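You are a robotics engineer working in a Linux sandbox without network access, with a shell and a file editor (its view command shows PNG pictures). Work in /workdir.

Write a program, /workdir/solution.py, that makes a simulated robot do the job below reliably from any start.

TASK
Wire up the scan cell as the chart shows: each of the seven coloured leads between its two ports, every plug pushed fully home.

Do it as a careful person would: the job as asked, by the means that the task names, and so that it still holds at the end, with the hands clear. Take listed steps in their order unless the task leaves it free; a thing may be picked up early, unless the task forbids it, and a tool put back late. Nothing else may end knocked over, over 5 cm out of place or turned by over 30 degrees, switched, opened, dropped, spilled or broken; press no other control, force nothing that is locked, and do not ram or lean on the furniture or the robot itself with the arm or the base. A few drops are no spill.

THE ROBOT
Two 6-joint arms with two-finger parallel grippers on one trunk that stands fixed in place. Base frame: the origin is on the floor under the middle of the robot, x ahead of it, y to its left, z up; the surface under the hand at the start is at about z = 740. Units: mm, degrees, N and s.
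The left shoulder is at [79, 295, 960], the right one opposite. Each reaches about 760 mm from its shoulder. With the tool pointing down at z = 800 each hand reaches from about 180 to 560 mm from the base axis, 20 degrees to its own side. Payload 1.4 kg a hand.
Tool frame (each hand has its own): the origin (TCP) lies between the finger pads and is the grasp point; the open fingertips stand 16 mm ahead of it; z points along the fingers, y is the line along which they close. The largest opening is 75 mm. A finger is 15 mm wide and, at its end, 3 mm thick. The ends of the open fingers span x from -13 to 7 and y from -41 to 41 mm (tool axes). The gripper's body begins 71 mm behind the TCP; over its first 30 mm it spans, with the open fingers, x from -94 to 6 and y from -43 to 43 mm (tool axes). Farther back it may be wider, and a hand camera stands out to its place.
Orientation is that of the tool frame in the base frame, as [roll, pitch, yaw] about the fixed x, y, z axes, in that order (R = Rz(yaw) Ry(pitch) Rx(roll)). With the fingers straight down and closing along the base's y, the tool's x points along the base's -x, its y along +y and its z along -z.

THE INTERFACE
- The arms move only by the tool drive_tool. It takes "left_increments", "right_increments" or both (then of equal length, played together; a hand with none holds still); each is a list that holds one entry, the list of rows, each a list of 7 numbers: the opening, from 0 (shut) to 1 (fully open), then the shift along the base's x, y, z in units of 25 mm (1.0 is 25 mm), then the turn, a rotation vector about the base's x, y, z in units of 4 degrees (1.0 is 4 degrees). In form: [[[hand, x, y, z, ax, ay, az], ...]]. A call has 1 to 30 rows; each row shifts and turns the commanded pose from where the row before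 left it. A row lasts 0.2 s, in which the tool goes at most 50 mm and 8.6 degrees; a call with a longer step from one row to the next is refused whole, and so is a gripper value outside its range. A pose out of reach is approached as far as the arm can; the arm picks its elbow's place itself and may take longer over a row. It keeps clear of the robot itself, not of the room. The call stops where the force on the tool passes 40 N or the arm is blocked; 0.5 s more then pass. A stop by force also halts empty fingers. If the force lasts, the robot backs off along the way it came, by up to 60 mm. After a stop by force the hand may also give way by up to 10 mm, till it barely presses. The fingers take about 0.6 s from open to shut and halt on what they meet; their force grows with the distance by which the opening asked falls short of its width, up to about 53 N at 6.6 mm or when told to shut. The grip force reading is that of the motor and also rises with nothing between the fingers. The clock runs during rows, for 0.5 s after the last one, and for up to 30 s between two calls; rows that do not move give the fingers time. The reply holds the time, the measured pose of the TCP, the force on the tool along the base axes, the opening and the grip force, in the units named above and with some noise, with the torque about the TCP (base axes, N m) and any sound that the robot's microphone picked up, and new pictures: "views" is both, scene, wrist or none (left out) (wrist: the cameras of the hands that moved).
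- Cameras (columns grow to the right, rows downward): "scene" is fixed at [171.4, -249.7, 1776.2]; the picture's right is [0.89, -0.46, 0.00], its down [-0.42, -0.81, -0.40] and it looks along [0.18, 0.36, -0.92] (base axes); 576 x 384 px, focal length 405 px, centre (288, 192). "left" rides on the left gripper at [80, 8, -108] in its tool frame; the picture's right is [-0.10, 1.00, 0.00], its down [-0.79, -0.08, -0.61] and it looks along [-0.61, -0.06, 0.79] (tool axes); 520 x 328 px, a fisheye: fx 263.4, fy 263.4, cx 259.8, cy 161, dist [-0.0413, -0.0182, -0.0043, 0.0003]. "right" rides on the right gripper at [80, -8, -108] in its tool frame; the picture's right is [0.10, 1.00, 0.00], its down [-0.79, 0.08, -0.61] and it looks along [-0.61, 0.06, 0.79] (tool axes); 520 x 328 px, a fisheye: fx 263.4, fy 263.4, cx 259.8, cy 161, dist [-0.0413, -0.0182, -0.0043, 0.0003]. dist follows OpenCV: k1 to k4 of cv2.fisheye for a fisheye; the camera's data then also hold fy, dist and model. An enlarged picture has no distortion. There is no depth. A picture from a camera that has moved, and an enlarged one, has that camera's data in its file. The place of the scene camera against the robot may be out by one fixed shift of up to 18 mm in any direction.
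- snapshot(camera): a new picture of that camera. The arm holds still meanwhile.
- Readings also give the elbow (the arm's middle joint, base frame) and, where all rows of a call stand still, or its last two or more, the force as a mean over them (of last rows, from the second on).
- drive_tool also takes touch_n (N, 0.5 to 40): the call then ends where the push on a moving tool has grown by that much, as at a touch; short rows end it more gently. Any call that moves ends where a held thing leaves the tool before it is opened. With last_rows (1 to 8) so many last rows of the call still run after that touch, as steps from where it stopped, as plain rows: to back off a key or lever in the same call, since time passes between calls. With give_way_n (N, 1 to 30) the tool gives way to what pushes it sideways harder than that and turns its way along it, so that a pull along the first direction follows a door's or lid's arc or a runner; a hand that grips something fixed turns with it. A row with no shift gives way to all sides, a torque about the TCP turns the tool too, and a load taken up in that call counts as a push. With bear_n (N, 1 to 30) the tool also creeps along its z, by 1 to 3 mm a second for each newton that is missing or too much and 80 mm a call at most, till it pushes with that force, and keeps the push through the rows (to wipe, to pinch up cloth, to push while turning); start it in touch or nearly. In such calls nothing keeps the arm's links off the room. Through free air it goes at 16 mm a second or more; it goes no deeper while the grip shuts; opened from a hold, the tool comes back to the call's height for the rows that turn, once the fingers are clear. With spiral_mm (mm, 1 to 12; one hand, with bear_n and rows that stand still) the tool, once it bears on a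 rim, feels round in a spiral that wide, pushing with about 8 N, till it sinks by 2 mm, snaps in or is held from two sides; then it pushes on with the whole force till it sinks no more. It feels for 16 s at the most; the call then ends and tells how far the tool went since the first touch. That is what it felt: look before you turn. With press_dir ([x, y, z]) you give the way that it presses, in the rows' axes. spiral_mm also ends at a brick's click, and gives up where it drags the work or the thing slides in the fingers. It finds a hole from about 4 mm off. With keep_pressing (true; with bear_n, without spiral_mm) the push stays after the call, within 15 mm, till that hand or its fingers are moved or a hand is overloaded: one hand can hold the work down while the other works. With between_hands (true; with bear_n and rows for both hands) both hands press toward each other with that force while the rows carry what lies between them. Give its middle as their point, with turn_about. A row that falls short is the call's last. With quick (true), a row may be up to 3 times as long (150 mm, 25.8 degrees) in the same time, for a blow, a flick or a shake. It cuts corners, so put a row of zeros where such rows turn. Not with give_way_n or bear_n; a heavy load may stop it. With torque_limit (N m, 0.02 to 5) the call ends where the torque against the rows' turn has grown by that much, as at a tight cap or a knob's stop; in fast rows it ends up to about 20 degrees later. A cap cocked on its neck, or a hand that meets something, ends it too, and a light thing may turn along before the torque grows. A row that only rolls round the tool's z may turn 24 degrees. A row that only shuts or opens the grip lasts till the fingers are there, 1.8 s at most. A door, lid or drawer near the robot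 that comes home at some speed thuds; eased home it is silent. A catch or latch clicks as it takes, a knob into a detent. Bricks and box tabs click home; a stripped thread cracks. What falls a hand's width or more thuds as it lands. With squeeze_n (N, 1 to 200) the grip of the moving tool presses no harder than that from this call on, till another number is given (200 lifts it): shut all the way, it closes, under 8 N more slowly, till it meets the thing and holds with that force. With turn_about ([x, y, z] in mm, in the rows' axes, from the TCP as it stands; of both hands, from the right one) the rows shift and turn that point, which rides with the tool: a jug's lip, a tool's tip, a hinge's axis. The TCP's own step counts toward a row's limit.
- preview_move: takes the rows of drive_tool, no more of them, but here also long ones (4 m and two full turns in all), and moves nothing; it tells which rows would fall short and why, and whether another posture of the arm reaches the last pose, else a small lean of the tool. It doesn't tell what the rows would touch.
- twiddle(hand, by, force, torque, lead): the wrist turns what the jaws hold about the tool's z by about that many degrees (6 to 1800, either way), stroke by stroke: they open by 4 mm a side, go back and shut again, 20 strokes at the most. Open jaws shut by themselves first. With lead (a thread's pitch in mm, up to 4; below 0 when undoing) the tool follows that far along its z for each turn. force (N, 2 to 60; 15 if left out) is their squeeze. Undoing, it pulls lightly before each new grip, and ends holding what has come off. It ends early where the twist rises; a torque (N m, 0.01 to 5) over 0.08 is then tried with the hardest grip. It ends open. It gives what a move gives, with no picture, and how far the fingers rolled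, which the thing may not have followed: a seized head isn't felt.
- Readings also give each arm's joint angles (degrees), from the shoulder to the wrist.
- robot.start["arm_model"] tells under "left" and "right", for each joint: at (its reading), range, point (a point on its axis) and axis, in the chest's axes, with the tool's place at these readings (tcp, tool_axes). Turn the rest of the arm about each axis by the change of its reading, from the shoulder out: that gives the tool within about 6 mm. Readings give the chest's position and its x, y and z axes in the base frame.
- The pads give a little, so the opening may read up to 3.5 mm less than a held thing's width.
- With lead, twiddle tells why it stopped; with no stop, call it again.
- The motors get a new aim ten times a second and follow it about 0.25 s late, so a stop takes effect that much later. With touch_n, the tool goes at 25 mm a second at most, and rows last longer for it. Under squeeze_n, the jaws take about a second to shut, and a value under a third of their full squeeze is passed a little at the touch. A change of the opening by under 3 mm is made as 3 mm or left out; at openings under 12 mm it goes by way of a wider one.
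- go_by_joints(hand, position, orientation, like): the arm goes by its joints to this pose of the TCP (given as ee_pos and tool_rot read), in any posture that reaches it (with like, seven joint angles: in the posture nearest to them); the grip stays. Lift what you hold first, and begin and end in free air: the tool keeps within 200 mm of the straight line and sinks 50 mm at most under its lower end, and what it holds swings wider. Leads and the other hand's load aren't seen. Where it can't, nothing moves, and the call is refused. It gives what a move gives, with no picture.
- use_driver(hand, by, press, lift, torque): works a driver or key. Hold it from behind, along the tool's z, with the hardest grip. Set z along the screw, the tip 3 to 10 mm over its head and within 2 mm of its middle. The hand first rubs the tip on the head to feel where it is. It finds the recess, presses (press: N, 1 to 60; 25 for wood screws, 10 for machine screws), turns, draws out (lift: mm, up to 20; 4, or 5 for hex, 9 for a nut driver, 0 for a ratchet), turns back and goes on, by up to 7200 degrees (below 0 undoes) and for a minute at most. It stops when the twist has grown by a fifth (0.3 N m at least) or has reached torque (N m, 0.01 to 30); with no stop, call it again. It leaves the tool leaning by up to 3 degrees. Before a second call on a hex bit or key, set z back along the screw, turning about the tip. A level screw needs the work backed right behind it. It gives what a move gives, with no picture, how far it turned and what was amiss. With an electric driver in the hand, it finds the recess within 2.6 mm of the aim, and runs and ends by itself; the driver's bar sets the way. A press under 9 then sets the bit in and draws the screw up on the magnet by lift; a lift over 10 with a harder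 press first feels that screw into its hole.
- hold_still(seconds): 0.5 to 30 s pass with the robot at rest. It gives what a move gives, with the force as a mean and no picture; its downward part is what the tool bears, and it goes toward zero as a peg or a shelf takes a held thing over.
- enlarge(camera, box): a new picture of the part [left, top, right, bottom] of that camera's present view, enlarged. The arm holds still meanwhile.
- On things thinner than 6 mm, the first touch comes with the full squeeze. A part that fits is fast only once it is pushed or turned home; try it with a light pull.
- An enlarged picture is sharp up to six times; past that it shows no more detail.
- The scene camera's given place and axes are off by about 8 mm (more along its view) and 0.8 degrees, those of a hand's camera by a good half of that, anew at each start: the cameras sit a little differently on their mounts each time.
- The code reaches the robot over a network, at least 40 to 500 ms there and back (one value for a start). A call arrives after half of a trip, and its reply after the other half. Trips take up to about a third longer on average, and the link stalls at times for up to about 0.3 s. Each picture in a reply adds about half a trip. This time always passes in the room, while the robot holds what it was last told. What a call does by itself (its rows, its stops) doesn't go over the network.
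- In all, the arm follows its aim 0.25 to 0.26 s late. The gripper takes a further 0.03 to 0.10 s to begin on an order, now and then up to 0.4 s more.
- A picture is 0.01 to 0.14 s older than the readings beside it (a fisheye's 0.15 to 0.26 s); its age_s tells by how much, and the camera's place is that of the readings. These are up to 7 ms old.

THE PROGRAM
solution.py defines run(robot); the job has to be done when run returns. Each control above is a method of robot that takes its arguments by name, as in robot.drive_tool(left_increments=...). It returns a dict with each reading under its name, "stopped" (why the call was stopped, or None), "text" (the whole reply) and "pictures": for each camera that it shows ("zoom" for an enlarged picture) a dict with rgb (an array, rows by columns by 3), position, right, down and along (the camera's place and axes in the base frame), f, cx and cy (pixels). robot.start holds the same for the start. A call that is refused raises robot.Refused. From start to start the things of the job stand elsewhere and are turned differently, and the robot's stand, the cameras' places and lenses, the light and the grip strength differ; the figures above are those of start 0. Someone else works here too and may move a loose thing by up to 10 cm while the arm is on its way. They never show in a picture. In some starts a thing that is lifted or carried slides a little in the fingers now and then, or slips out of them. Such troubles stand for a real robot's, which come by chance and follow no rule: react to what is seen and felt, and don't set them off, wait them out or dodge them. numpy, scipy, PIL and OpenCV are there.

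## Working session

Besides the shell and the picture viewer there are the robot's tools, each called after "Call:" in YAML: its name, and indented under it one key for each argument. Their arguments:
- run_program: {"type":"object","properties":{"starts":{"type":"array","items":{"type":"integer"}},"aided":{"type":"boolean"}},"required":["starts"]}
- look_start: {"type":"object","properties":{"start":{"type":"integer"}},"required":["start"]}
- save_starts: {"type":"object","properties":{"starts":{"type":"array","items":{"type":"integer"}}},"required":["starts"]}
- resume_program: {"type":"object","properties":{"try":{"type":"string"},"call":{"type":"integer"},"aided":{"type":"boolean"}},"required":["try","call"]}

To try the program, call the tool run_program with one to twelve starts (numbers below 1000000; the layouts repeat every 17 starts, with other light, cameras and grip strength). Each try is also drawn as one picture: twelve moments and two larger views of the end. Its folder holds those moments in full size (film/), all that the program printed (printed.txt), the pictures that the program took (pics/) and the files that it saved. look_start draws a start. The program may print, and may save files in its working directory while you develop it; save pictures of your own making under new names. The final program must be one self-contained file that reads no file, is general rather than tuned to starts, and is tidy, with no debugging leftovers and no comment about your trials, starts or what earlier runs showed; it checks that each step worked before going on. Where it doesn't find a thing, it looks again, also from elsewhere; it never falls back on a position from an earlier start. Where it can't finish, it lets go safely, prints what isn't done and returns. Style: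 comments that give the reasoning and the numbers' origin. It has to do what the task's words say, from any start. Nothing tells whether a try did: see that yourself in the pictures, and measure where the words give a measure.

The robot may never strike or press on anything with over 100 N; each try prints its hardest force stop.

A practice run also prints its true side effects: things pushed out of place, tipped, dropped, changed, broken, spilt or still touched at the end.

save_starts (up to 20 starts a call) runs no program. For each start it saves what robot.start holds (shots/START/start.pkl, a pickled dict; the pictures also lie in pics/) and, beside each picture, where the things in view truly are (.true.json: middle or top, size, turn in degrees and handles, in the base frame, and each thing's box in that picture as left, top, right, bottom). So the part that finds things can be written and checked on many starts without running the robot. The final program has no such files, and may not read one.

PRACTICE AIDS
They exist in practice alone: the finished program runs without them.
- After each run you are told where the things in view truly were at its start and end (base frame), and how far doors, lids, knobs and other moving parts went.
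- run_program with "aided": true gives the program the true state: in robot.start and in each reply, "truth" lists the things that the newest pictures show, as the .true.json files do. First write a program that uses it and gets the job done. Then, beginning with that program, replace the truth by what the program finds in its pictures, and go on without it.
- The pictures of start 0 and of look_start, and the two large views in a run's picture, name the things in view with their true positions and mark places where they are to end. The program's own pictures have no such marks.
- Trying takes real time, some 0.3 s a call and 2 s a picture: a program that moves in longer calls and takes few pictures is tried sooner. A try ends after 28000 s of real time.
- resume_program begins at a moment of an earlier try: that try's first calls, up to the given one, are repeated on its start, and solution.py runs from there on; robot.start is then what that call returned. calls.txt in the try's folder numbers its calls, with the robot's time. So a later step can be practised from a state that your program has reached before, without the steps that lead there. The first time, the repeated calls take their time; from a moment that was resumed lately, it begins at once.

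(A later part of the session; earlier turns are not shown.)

Call:
run_program:
  starts: [0,109,113]

```text
start 0: the program ran to its end; ended at 339 s after 275 calls; force stops 10, the hardest at 53 N; side effects: orange lead b is still touched; yellow lead is still touched; purple lead is still touched; picture: runs/011_start0/film.png
truly, at the start (base frame, mm): blue lead middle [329.0, 308.0, 743.0]; blue plug middle [461.0, 301.0, 746.0], turned -102.0 degrees; blue plug middle [452.0, 260.0, 746.0], turned -102.0 degrees; yellow lead middle [336.0, -82.0, 743.0]; yellow plug middle [454.0, -31.0, 746.0], turned -69.0 degrees; yellow plug middle [469.0, -71.0, 746.0], turned -69.0 degrees; green lead middle [384.0, 469.0, 743.0]; green plug middle [514.0, 445.0, 746.0], turned -110.0 degrees; green plug middle [500.0, 406.0, 746.0], turned -110.0 degrees; orange lead middle [348.0, 130.0, 743.0]; orange plug middle [478.0, 149.0, 746.0], turned -91.0 degrees; orange plug middle [478.0, 107.0, 746.0], turned -91.0 degrees; purple lead middle [264.0, -240.0, 742.0]; purple plug middle [394.0, -247.0, 746.0], turned -102.0 degrees; purple plug middle [385.0, -288.0, 746.0], turned -102.0 degrees; red lead middle [353.0, -3.0, 743.0]
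truly, at the end (base frame, mm): blue lead middle [329.0, 308.0, 743.0]; blue plug middle [461.0, 301.0, 746.0], turned -102.0 degrees; blue plug middle [452.0, 260.0, 746.0], turned -102.0 degrees; yellow lead middle [340.0, -83.0, 743.0]; yellow plug middle [455.0, -31.0, 746.0], turned -69.0 degrees; yellow plug middle [476.0, -67.0, 746.0], turned -70.0 degrees; green lead middle [384.0, 469.0, 743.0]; green plug middle [514.0, 445.0, 746.0], turned -110.0 degrees; green plug middle [500.0, 406.0, 746.0], turned -110.0 degrees; orange lead middle [398.0, -7.0, 749.0]; orange plug middle [481.0, 146.0, 746.0], turned -45.0 degrees; orange plug middle [531.0, -89.0, 781.0], turned -88.0 degrees; purple lead middle [427.0, -73.0, 760.0]; purple plug middle [543.0, 35.0, 772.0], turned -90.0 degrees; purple plug middle [543.0, -179.0, 772.0], turned -90.0 degrees; red lead middle [441.0, -153.0, 758.0]
CRASH

start 109: the program ran to its end; ended at 1060 s after 762 calls; force stops 9, the hardest at 91 N; side effects: none; picture: runs/011_start109/film.png
truly, at the start (base frame, mm): blue lead middle [276.0, 101.0, 744.0]; blue plug middle [385.0, 176.0, 746.0], turned -62.0 degrees; blue plug middle [403.0, 138.0, 747.0], turned -65.0 degrees; yellow lead middle [336.0, -67.0, 745.0]; yellow plug middle [458.0, -119.0, 746.0], turned -122.0 degrees; yellow plug middle [435.0, -155.0, 746.0], turned -118.0 degrees; green lead middle [390.0, 212.0, 743.0]; green plug middle [499.0, 179.0, 746.0], turned -89.0 degrees; green plug middle [500.0, 137.0, 746.0], turned -89.0 degrees; orange lead middle [378.0, 85.0, 743.0]; orange plug middle [511.0, 83.0, 746.0], turned -100.0 degrees; orange plug middle [502.0, 42.0, 746.0], turned -100.0 degrees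; purple lead middle [350.0, -353.0, 743.0]; purple plug middle [477.0, -378.0, 746.0], turned -110.0 degrees; purple plug middle [463.0, -417.0, 746.0], turned -110.0 degrees; red lead middle [376.0, -42.0, 745.0]
truly, at the end (base frame, mm): blue lead middle [430.0, 214.0, 760.0]; blue plug middle [545.0, 326.0, 772.0], turned -90.0 degrees; blue plug middle [544.0, 95.0, 771.0], turned -90.0 degrees; yellow lead middle [396.0, -209.0, 754.0]; yellow plug middle [463.0, -317.0, 748.0], turned -54.0 degrees; yellow plug middle [453.0, -328.0, 748.0], turned -70.0 degrees; green lead middle [440.0, 112.0, 752.0]; green plug middle [545.0, 190.0, 772.0], turned -90.0 degrees; green plug middle [545.0, 15.0, 772.0], turned -90.0 degrees; orange lead middle [409.0, 65.0, 745.0]; orange plug middle [532.0, 85.0, 747.0], turned 104.0 degrees; orange plug middle [530.0, 17.0, 746.0], turned 52.0 degrees; purple lead middle [451.0, -233.0, 759.0]; purple plug middle [542.0, -65.0, 772.0], turned -90.0 degrees; purple plug middle [504.0, -441.0, 746.0], turned -153.0 degrees; red lead middle [443.0, -256.0, 756.0]
Not done: no yellow plug in LINE SENSOR SYNC
Not done: no yellow plug in SCAN CONTROLLER SYNC
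Not done: no orange plug in SCAN CONTROLLER LAMP
Not done: no orange plug in SIGNAL LAMP IN
Not done: no purple plug in ROTARY STAGE USB
Not done: no red plug in POWER SUPPLY A

start 113: the program ran to its end; ended at 529 s after 471 calls; force stops 5, the hardest at 43 N; side effects: red lead a is still touched; picture: runs/011_start113/film.png
truly, at the start (base frame, mm): blue lead middle [363.0, 45.0, 745.0]; blue plug middle [469.0, 121.0, 746.0], turned -67.0 degrees; blue plug middle [490.0, 84.0, 747.0], turned -64.0 degrees; yellow lead middle [291.0, -219.0, 743.0]; yellow plug middle [411.0, -162.0, 746.0], turned -74.0 degrees; yellow plug middle [423.0, -202.0, 746.0], turned -74.0 degrees; green lead middle [371.0, 216.0, 743.0]; green plug middle [501.0, 242.0, 746.0], turned -88.0 degrees; green plug middle [503.0, 200.0, 746.0], turned -88.0 degrees; orange lead middle [365.0, 46.0, 744.0]; orange plug middle [491.0, 8.0, 746.0], turned -114.0 degrees; orange plug middle [474.0, -30.0, 746.0], turned -115.0 degrees; purple lead middle [331.0, -330.0, 744.0]; purple plug middle [445.0, -391.0, 746.0], turned -128.0 degrees; purple plug middle [419.0, -425.0, 746.0], turned -127.0 degrees; red lead middle [392.0, -130.0, 743.0]
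truly, at the end (base frame, mm): blue lead middle [383.0, -145.0, 746.0]; blue plug middle [406.0, -15.0, 746.0], turned -14.0 degrees; blue plug middle [423.0, -23.0, 746.0], turned -12.0 degrees; yellow lead middle [285.0, -215.0, 743.0]; yellow plug middle [415.0, -219.0, 746.0], turned -98.0 degrees; yellow plug middle [414.0, -235.0, 746.0], turned -98.0 degrees; green lead middle [374.0, 217.0, 743.0]; green plug middle [501.0, 242.0, 746.0], turned -88.0 degrees; green plug middle [507.0, 207.0, 746.0], turned -85.0 degrees; orange lead middle [424.0, -179.0, 754.0]; orange plug middle [545.0, -75.0, 772.0], turned -90.0 degrees; orange plug middle [545.0, -245.0, 772.0], turned -90.0 degrees; purple lead middle [428.0, -235.0, 758.0]; purple plug middle [542.0, -115.0, 772.0], turned -90.0 degrees; purple plug middle [542.0, -329.0, 772.0], turned -90.0 degrees; red lead middle [445.0, -285.0, 757.0]
CRASH
```

```bash
cd /workdir; cat > dev/brief.sh <<'E'
#!/bin/bash
# brief log
grep -v "      row\|      plug\|fingers\|SURVEY" /workdir/runs/$1/out.txt | sed "s/SCAN CONTROLLER/C/; s/; the commanded pose is now the measured one//; s/(the readings are from after the stop)//; s/the force on the tool passed its limit/force/; s/  */ /g; s/\[ /[/g; s/'//g; s/stopped in row/stop/" | grep -v "way_in \[-\?0.0 -\?0.0 -\?0.0\] \[-\?0.0 -\?0.0 -\?0.0\]" | cut -c1-${2:-130} | awk '/CHOSE/{printf "\n"} {printf "%s | ",$0}'; echo
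E
bash dev/brief.sh 011_start109
```

```text
16 CHOSE black [-86.7 -254.6 6.5 0.8 0.0 -7.1] (POWER SUPPLY, B) | 16 DIRECT right | 18 way_in [-35.7 4.8 0.0] [0.0 0.0 0.0] | 22 pick True 14.70 | 42 depth 4.33 [-16.0 1.2 3.7] | 44 depth 3.81 [-7.2 -1.4 3.3] | 45 ! stop 6 (right hand): the arm was blocked | 47 MISSED [4.3 -1.1 2.7 0.4 1.5 -0.3] | 57 depth 8.17 [-13.5 4.2 0.6] | 58 ! heard: snap | 60 SEATED [3.3 -0.4 -1.8 0.3 0.3 0.4] | 
67 CHOSE black [-77.9 -216.0 6.5 -0.3 -0.1 39.8] (ROTARY STAGE, POWER) | 67 DIRECT right | 69 way_in [-18.2 -15.6 0.0] [0.0 0.0 0.0] | 73 pick True 14.70 | 83 depth 8.05 [-16.3 0.4 3.5] | 84 ! heard: snap | 86 SEATED [3.3 -0.1 -1.7 0.0 0.9 -0.4] | 
93 CHOSE blue [-173.9 180.0 6.4 -0.2 0.5 29.4] (LINE SENSOR, DATA) | 93 DIRECT left | 95 way_in [-31.5 -17.3 0.0] [0.0 0.0 0.0] | 99 pick True 14.70 | 109 depth 7.67 [-15.3 0.0 2.0] | 110 ! heard: snap | 112 SEATED [0.1 0.3 -0.0 -0.1 -0.2 -0.1] | 
119 CHOSE blue [-144.1 141.7 6.4 -0.2 -0.1 -42.3] (C, DATA) | 119 DIRECT left | 121 way_in [-26.9 23.9 0.0] [0.0 0.0 0.0] | 125 pick True 14.70 | 139 depth 2.30 [-16.9 3.7 2.2] | 141 depth 2.56 [-14.1 2.1 1.9] | 142 ! stop 5 (left hand): the arm was blocked | 144 MISSED [3.4 0.9 0.1 1.0 2.7 -0.9] | 164 depth 3.89 [-21.3 3.4 4.8] | 166 depth 4.09 [-12.8 0.0 -0.4] | 169 MISSED [4.5 -0.6 -8.1 1.1 1.8 -1.0] | 178 ! left hand out of reach, approached as far as the arm can: row 1 (row 1: joint 4 at its end (1 is at the shoulder); short by  | 180 ! left hand out of reach, approached as far as the arm can: row 1 (row 1: joint 4 at its end (1 is at the shoulder); short by  | 182 ! left hand out of reach, approached as far as the arm can: row 1 (row 1: joint 4 at its end (1 is at the shoulder); short by  | 184 ! left hand out of reach, approached as far as the arm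 can: row 1 (row 1: joint 4 at its end (1 is at the shoulder); short by  | 186 ! left hand out of reach, approached as far as the arm can: row 1 (row 1: joint 4 at its end (1 is at the shoulder); short by  | 189 ! left hand out of reach, approached as far as the arm can: row 2 (row 2: the arm cant take that pose from this posture; short | 189 depth -40.62 [-1.7 -1.0 11.7] | 190 ! left hand out of reach, approached as far as the arm can: row 4 (row 4: the arm cant take that pose from this posture; short | 191 MISSED [-42.3 9.5 -7.6 -0.0 -9.9 -0.2] | 192 ! left hand out of reach, approached as far as the arm can: row 1 (row 1: the arm cant take that pose from this posture; short | 194 ! left hand out of reach, approached as far as the arm can: row 1 (row 1: the arm cant take that pose from this posture; short | 196 ! left hand out of reach, approached as far as the arm can: row 1 (row 1: the arm cant take that pose from this posture; short | 198 ! left hand out of reach, approached as far as the arm can: row 1 (row 1: the arm cant take that pose from this posture; short | 200 ! left hand out of reach, approached as far as the arm can: row 1 (row 1: joint 4 at its end (1 is at the shoulder); short by  | 202 ! left hand out of reach, approached as far as the arm can: row 1 (row 1: the arm cant take that pose from this posture; short | 204 ! left hand out of reach, approached as far as the arm can: row 1 (row 1: joint 4 at its end (1 is at the shoulder); short by  | 206 ! left hand out of reach, approached as far as the arm can: row 1 (row 1: the arm cant take that pose from this posture; short | 208 ! left hand out of reach, approached as far as the arm can: row 1 (row 1: the arm cant take that pose from this posture; short | 210 ! left hand out of reach, approached as far as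 the arm can: row 6 (row 6: joint 4 at its end (1 is at the shoulder); short by  | 211 ! left hand out of reach, approached as far as the arm can: row 2 (row 2: the arm cant take that pose from this posture; short | 211 depth -42.16 [1.1 -1.1 12.0] | 212 ! left hand out of reach, approached as far as the arm can: row 3 (row 3: joint 4 at its end (1 is at the shoulder); short by  | 213 MISSED [-42.4 13.4 -8.7 0.3 -10.9 -0.2] | 214 ! left hand out of reach, approached as far as the arm can: row 1 (row 1: joint 4 at its end (1 is at the shoulder); short by  | 216 ! left hand out of reach, approached as far as the arm can: row 1 (row 1: joint 4 at its end (1 is at the shoulder); short by  | 218 ! left hand out of reach, approached as far as the arm can: row 1 (row 1: joint 4 at its end (1 is at the shoulder); short by  | 220 ! left hand out of reach, approached as far as the arm can: row 1 (row 1: joint 4 at its end (1 is at the shoulder); short by  | 222 ! left hand out of reach, approached as far as the arm can: row 1 (row 1: joint 4 at its end (1 is at the shoulder); short by  | 224 ! left hand out of reach, approached as far as the arm can: row 1 (row 1: joint 4 at its end (1 is at the shoulder); short by  | 226 ! left hand out of reach, approached as far as the arm can: row 1 (row 1: joint 4 at its end (1 is at the shoulder); short by  | 228 ! left hand out of reach, approached as far as the arm can: row 1 (row 1: joint 4 at its end (1 is at the shoulder); short by  | 230 ! left hand out of reach, approached as far as the arm can: row 1 (row 1: joint 4 at its end (1 is at the shoulder); short by  | 232 ! left hand out of reach, approached as far as the arm can: row 14 (row 14: joint 4 at its end (1 is at the shoulder); short b | 233 ! left hand out of reach, approached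 as far as the arm can: row 3 (row 3: the arm cant take that pose from this posture; short | 233 depth -41.08 [-3.2 -0.4 11.8] | 234 ! left hand out of reach, approached as far as the arm can: row 2 (row 2: the arm cant take that pose from this posture; short | 235 MISSED [-40.2 17.0 -9.6 -0.4 -13.3 0.5] | 236 ! left hand out of reach, approached as far as the arm can: row 1 (row 1: the arm cant take that pose from this posture; short | 237 ! left hand out of reach, approached as far as the arm can: row 1 (row 1: the arm cant take that pose from this posture; short | 238 ! left hand out of reach, approached as far as the arm can: row 1 (row 1: the arm cant take that pose from this posture; short | 240 ! left hand out of reach, approached as far as the arm can: row 1 (row 1: joint 4 at its end (1 is at the shoulder); short by  | 241 FAILED | 
245 CHOSE blue [-65.0 121.9 6.4 1.4 -0.4 -32.0] (C, DATA) | 245 DIRECT left | 247 way_in [-29.9 20.0 0.0] [0.0 0.0 0.0] | 251 pick True 14.70 | 271 depth 14.26 [-13.6 2.4 2.5] | 273 depth 14.62 [-17.4 1.3 5.4] | 274 ! stop 6 (left hand): force at 40 N  | 276 MISSED [17.4 -5.4 7.2 -0.4 -1.3 -0.3] | 288 depth 15.28 [-12.4 1.7 4.8] | 290 depth 16.17 [-20.7 4.7 6.6] | 293 MISSED [17.6 -4.5 4.2 -1.4 -1.4 -0.2] | 305 depth 26.39 [0.8 0.1 0.3] | 307 depth 25.54 [-0.4 -1.2 0.8] | 310 MISSED [21.7 1.7 14.7 -1.5 -3.4 0.6] | 320 depth 18.87 [-20.0 4.0 8.2] | 322 depth 26.16 [-11.9 1.9 7.5] | 325 MISSED [42.3 -0.2 40.0 -4.2 -7.6 2.8] | 345 depth 23.96 [-2.0 0.4 2.6] | 347 depth 30.35 [0.6 -0.8 0.9] | 350 MISSED [19.5 -2.3 13.4 -0.7 -2.7 1.4] | 353 ! stop 2 (left hand): force at 55 N  | 355 FAILED | 
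359 CHOSE green [-38.6 163.0 6.4 -0.4 0.6 11.9] (LIGHT GATE, OUT) | 359 DIRECT left | 361 way_in [-35.3 -7.2 0.0] [0.0 0.0 0.0] | 365 pick True 14.70 | 383 depth 1.63 [-20.8 1.9 9.4] | 384 ! stop 5 (left hand): force at 40 N  | 385 depth 1.68 [-15.1 -0.5 9.6] | 386 ! stop 4 (left hand): force at 40 N  | 388 MISSED [3.0 0.9 -0.5 0.8 -0.9 -1.0] | 398 depth 1.20 [-16.2 1.0 2.5] | 399 ! stop 5 (left hand): the arm was blocked | 400 depth 1.12 [-11.0 0.7 5.9] | 401 ! stop 5 (left hand): the arm was blocked | 403 MISSED [1.2 -0.6 -7.3 0.2 1.8 -0.7] | 419 depth 9.28 [-13.5 2.7 0.9] | 420 ! heard: snap | 422 SEATED [0.0 0.2 -0.1 -0.0 -0.1 0.3] | 
429 CHOSE green [-45.8 120.5 6.4 -0.4 0.4 12.7] (C, GATE) | 429 DIRECT left | 431 way_in [0.0 0.0 0.0] [6.0 -27.3 0.0] | 435 pick True 14.70 | 455 depth 12.29 [-10.8 3.2 -2.5] | 456 ! heard: snap | 458 SEATED [1.8 -0.5 -1.0 -1.2 -0.5 0.2] | 
465 CHOSE blue [-110.9 92.1 6.5 -0.8 0.1 -20.2] (C, DATA) | 465 DIRECT left | 467 way_in [-34.3 10.8 0.0] [0.0 0.0 0.0] | 471 pick True 14.70 | 481 depth 3.64 [-13.3 1.3 3.8] | 482 ! stop 5 (left hand): the arm was blocked | 483 depth 9.90 [-5.0 -1.5 3.7] | 484 ! heard: snap | stop 6 (left hand): the arm was blocked | 486 SEATED [2.0 -0.5 -1.7 0.4 -2.3 0.4] | 
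493 CHOSE purple [-79.7 -372.5 6.5 1.3 -0.1 -19.7] (C, STAGE) | 493 DIRECT right | 495 way_in [0.0 0.0 0.0] [9.7 26.3 0.0] | 499 pick False 26.00 | 500 FAILED | 
504 CHOSE orange [-59.8 48.2 6.4 -0.2 0.3 -2.8] (SIGNAL LAMP, IN) | 504 DIRECT right | 506 way_in [-35.9 3.0 0.0] [-1.2 -14.0 0.0] | 510 pick False 25.30 | 511 FAILED | 
515 CHOSE yellow [-102.0 -112.6 6.5 -0.0 0.2 -31.5] (LINE SENSOR, SYNC) | 515 DIRECT left | 517 way_in [-30.7 18.9 0.0] [0.0 0.0 0.0] | 521 pick False 26.00 | 522 FAILED | 
526 CHOSE red [-53.3 -42.1 6.5 -0.1 0.5 -1.1] (POWER SUPPLY, A) | 526 DIRECT right | 528 way_in [-36.0 0.8 0.0] [-0.3 -14.0 0.0] | 532 pick True 14.70 | 550 depth 3.46 [-18.0 0.2 7.9] | 551 ! stop 5 (right hand): force at 40 N  | 552 depth 3.20 [-2.6 -0.8 -5.1] | 555 MISSED [3.9 -1.8 -1.8 -0.3 0.5 -0.1] | 565 depth 3.48 [-27.4 2.3 13.9] | 566 ! stop 4 (right hand): force at 44 N  | 567 depth 2.84 [-13.9 1.1 5.4] | 568 ! stop 5 (right hand): force at 40 N  | 570 MISSED [4.1 3.7 -7.0 1.1 -21.1 0.5] | 586 depth 5.85 [-11.4 1.5 2.3] | 587 ! heard: snap | 589 SEATED [-1.0 -0.4 -2.4 -0.2 21.7 0.4] | 
596 CHOSE red [-120.5 -97.3 6.5 -0.7 -0.2 64.8] (C, POWER) | 596 DIRECT right | 598 way_in [-9.9 -21.8 0.0] [0.0 0.0 0.0] | 602 pick True 14.70 | 616 depth 6.22 [-9.1 0.2 7.9] | 617 ! heard: snap | 619 SEATED [-4.9 -0.0 -2.5 -0.1 22.6 -0.8] | 
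626 CHOSE purple [-69.8 -372.2 6.5 0.0 0.1 -13.4] (C, STAGE) | 626 DIRECT right | 628 way_in [0.0 0.0 0.0] [6.2 27.3 0.0] | 632 pick True 14.70 | 652 depth 5.41 [-15.9 -3.3 3.3] | 653 ! heard: snap | 655 SEATED [-0.3 0.2 -3.9 0.3 18.7 -0.6] | 
662 CHOSE purple [-57.7 -427.0 6.4 0.3 0.4 -58.5] (ROTARY STAGE, USB) | 662 DIRECT right | 664 way_in [0.0 0.0 0.0] [-24.2 -14.1 0.0] | 668 pick False 25.80 | 669 FAILED | 
673 CHOSE purple [-43.8 -415.7 6.4 0.0 0.8 -47.1] (ROTARY STAGE, USB) | 673 DIRECT right | 675 way_in [-24.2 26.6 0.0] [20.7 18.8 0.0] | 679 pick False 26.00 | 680 FAILED | 
684 CHOSE purple [-42.4 -416.9 6.5 0.0 0.5 -47.9] (ROTARY STAGE, USB) | 684 DIRECT right | 686 way_in [-24.0 26.9 0.0] [20.9 18.6 0.0] | 689 ! heard: pop | stop 1 (right hand): force at 40 N  | 690 ! heard: thud | 690 pick False 26.50 | 691 FAILED | 
695 CHOSE red [-23.0 -428.0 6.5 -0.2 -1.0 155.2] (POWER SUPPLY, A) | 695 RELAY right 30 180 [-150.0 -340.0 6.5 0.0 0.0 80.0] | 697 pick False 26.50 | 698 FAILED | 
702 CHOSE red [-24.0 -427.5 6.5 0.1 -0.8 155.0] (POWER SUPPLY, A) | 702 RELAY right 30 180 [-150.0 -340.0 6.5 0.0 0.0 80.0] | 704 pick False 26.50 | 705 FAILED | 
709 CHOSE red [-23.2 -427.9 6.5 -0.3 -1.4 155.2] (POWER SUPPLY, A) | 709 RELAY right 30 180 [-150.0 -340.0 6.5 0.0 0.0 80.0] | 711 pick False 26.50 | 712 FAILED | 
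716 CHOSE red [-23.2 -427.9 6.5 -0.3 -1.3 154.7] (POWER SUPPLY, A) | 716 RELAY right 30 180 [-150.0 -340.0 6.5 0.0 0.0 80.0] | 718 pick False 26.50 | 719 FAILED | 
723 CHOSE purple [-53.2 -436.6 6.4 0.2 0.2 -62.1] (ROTARY STAGE, USB) | 723 DIRECT right | 725 pick False 26.50 | 726 FAILED | 
730 CHOSE red [-23.0 -427.9 6.5 -0.2 -1.0 154.9] (POWER SUPPLY, A) | 730 RELAY right 30 180 [-150.0 -340.0 6.5 0.0 0.0 80.0] | 732 pick False 26.50 | 733 FAILED | 
737 CHOSE orange [-28.5 50.6 6.5 -0.6 0.2 -13.6] (SIGNAL LAMP, IN) | 737 DIRECT right | 739 way_in [-35.5 6.1 0.0] [4.8 27.6 0.0] | 743 pick False 26.00 | 744 FAILED | 
748 CHOSE orange [-22.0 36.7 6.5 -0.3 0.1 -22.4] (SIGNAL LAMP, IN) | 748 RELAY left 30 0 [-90.0 -20.0 6.5 0.0 0.0 0.0] | 750 way_in [-22.3 8.9 0.0] [-10.4 -26.0 0.0] | 753 ! stop 1 (left hand): force at 91 N  | 754 pick False 26.00 | 755 FAILED | 
759 CHOSE orange [-31.8 25.4 6.5 0.9 -0.2 -33.4] (SIGNAL LAMP, IN) | 759 RELAY left 30 0 [-90.0 -20.0 6.5 0.0 0.0 0.0] | 761 pick False 26.00 | 762 FAILED | 762 cpu 99.90 | 
```

View /workdir/runs/011_start109/film.png

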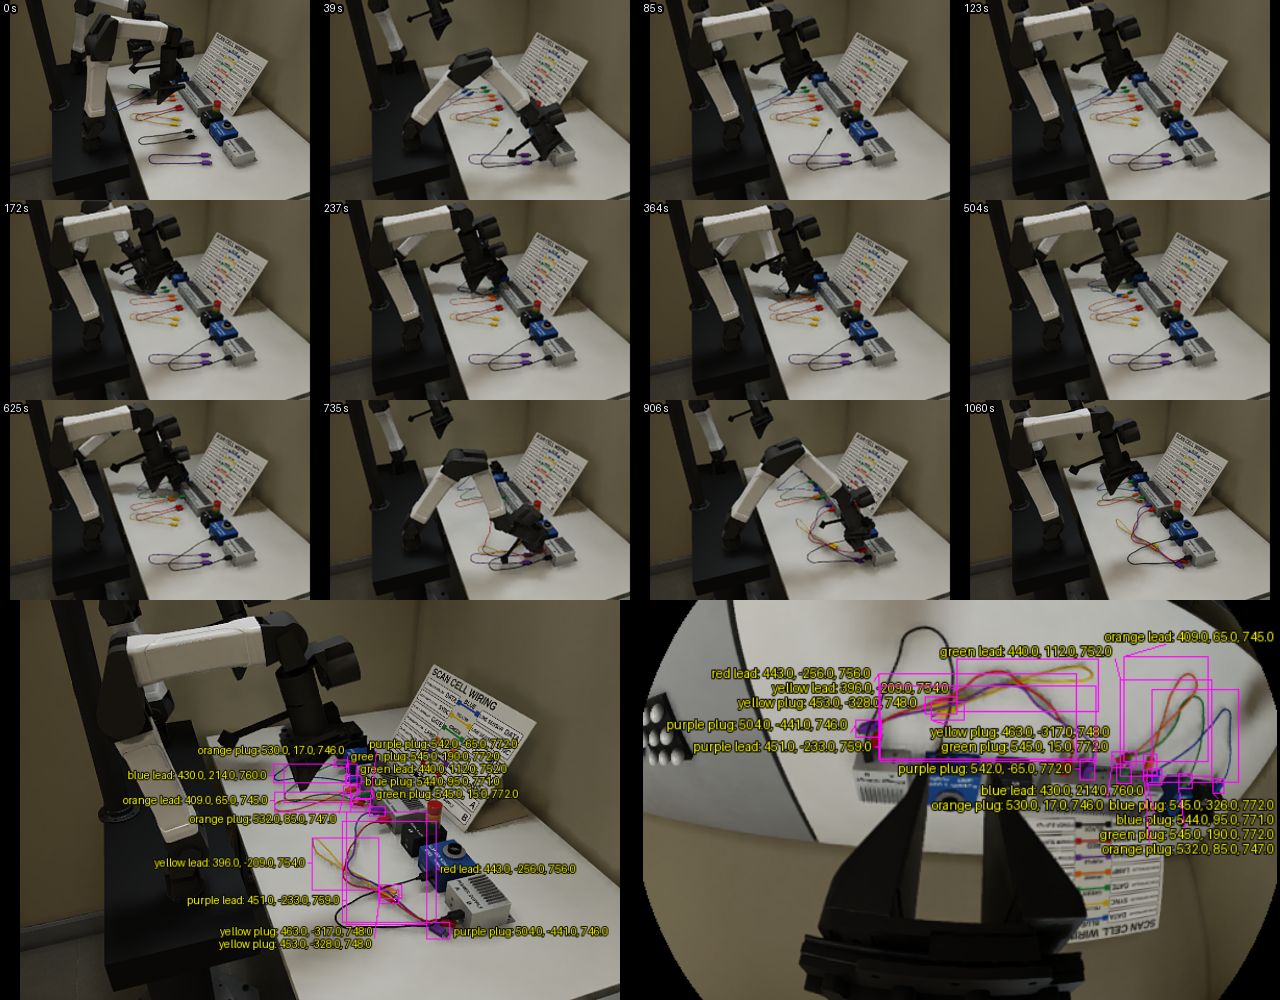

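```bash
cd /workdir; ls; wc -l src/*.py dev/*.py; cat build.sh; cat dev/tail.py
```

```text
__pycache__
build.sh
dev
pics
runs
shots
solution.py
src
start0
tmp
   153 src/10_head.py
   189 src/20_shapes.py
   232 src/30_view.py
   211 src/40_arm.py
   349 src/50_job.py
    39 dev/a1.py
    15 dev/a2.py
    32 dev/a3.py
    39 dev/a4.py
    59 dev/a5.py
    33 dev/a6.py
    37 dev/a7.py
    25 dev/a8.py
    37 dev/base.py
    27 dev/c1.py
    24 dev/cal0.py
    13 dev/d1.py
     8 dev/d2.py
    21 dev/e1.py
    23 dev/e2.py
    28 dev/e3.py
    20 dev/e4.py
    24 dev/k1.py
    21 dev/lg.py
    16 dev/mont.py
     0 dev/none.py
    28 dev/r1.py
    34 dev/show.py
  1134 dev/sol.py
    59 dev/tail.py
    24 dev/v0.py
   146 dev/v1.py
    20 dev/v2.py
    38 dev/x1.py
    17 dev/x2.py
    52 dev/x3.py
    15 dev/x4.py
  3242 total
#!/bin/bash
cd /workdir
if [ $# -gt 0 ]; then cat src/*.py dev/tail.py "$@" > solution.py; else cat src/*.py > solution.py; fi
cat src/*.py > dev/sol.py
python3 -m py_compile solution.py; date

# ======== dev tail
import pickle as _pk, time as _time, traceback as _tb
cv2.setNumThreads(1)
_F=open('out.txt','w'); _N=[0]
def log(*a):
    with np.printoptions(precision=1,suppress=True,linewidth=200,floatmode='fixed'):
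        _F.write('%d '%_N[0]+' '.join('%.2f'%x if isinstance(x,(float,np.floating)) else str(x) for x in a)+'\n'); _F.flush()
_LF=open('log.pkl','wb')
def _small(r):
    r=dict(r); r['pictures']={k:{kk:vv for kk,vv in v.items() if kk!='rgb'} for k,v in (r.get('pictures') or {}).items()}; return r
class _Rec:
    def __init__(s,r): s._r=r; s.start=r.start; s.Refused=r.Refused; _pk.dump(('start',{},_small(r.start)),_LF)
    def __getattr__(s,n):
        def f(**kw):
            r=getattr(s._r,n)(**kw); _N[0]+=1; _pk.dump((n,kw,_small(r)),_LF); _LF.flush()
            ex=[l for l in r['text'].split('\n') if not l.startswith(('left_','right_','left j','right j','chest','time_s','taken','stops so far')) and 'times; it' not in l]
            if ex: log('   !',' | '.join(ex)[:230])
            return r
        return f
_refine=View.refine
def _r(self,*a):
    f=_refine(self,*a); self.fits=getattr(self,'fits',[])+[f]; return f
View.refine=_r
_learn=Arm.learn
def _l(self,view,image,shape,*a):
    t0=self.tool(); m0=self.mount(); view.fits=[]; ok=_learn(self,view,image,shape,*a); f=max(view.fits,key=lambda f:f.match)
    if shape is row_shape: log('     row',self.side,ok,f.match,f.seen,'tip moved',self.tip()-apply(t0,TIP),untwist(self.tool()@inv(t0))[3:])
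    else: log('   fingers',self.side,ok,f.match,f.seen,self.state[self.MOUNT])
    _pk.dump(('cal',view.n,dict(side=self.side,camera=view.camera,mount=self.mount(),width=self.width,ok=ok,row=shape is row_shape,angles=self.angles,read=self.read,tool=self.tool(),state=self.state,fit=tuple(f))),_LF)
    return ok
Arm.learn=_l
_look=Arm.look
def _lk(self,box):
    v=_look(self,box); v.n=_N[0]
    _pk.dump(('look',_N[0],dict(side=self.side,camera=v.camera,mount=self.mount(),width=self.width)),_LF); return v
Arm.look=_lk
_fp=fit_plug
def fit_plug(view,colour,guesses,doubt,*a):
    p=_fp(view,colour,guesses,doubt,*a)
    _pk.dump(('plug',view.n,dict(colour=colour,guesses=guesses if len(guesses)<20 else guesses[:1],doubt=doubt,a=a,T=p.pose,match=p.score,camera=view.camera)),_LF)
    if len(guesses)<20: log('     plug',colour,p.score,untwist(p.pose),'vs guess',untwist(inv(guesses[0])@p.pose))
    return p
def _wrap(name,after):
    old=getattr(Job,name)
    def new(self,*a,**k):
        r=old(self,*a,**k); after(self,r,*a,**k); return r
    setattr(Job,name,new)
def _sv(j,r,*a):
    log('SURVEY',len(j.seated),' '.join('%s(%.0f,%.0f,%.0f;%.0f)'%(p.colour[:3],*p.pose[:2,3],heading(p.pose),10*p.score) for p in j.loose))
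    _pk.dump(('note',_N[0],dict(seated=set(j.seated),loose=[tuple(p) for p in j.loose],views=[v.n for v in j.views],states=[a.state for a in j.arms])),_LF)
_wrap('survey',_sv)
_wrap('way_in',lambda j,r,*a: log('   way_in',*r))
_wrap('pick',lambda j,r,arm,*a: log('   pick',r,arm.width))
_run=run
def run(robot):
    try: _run(_Rec(robot))
    except Exception: log(_tb.format_exc()); print('CRASH')
    log('cpu',_time.process_time())
```

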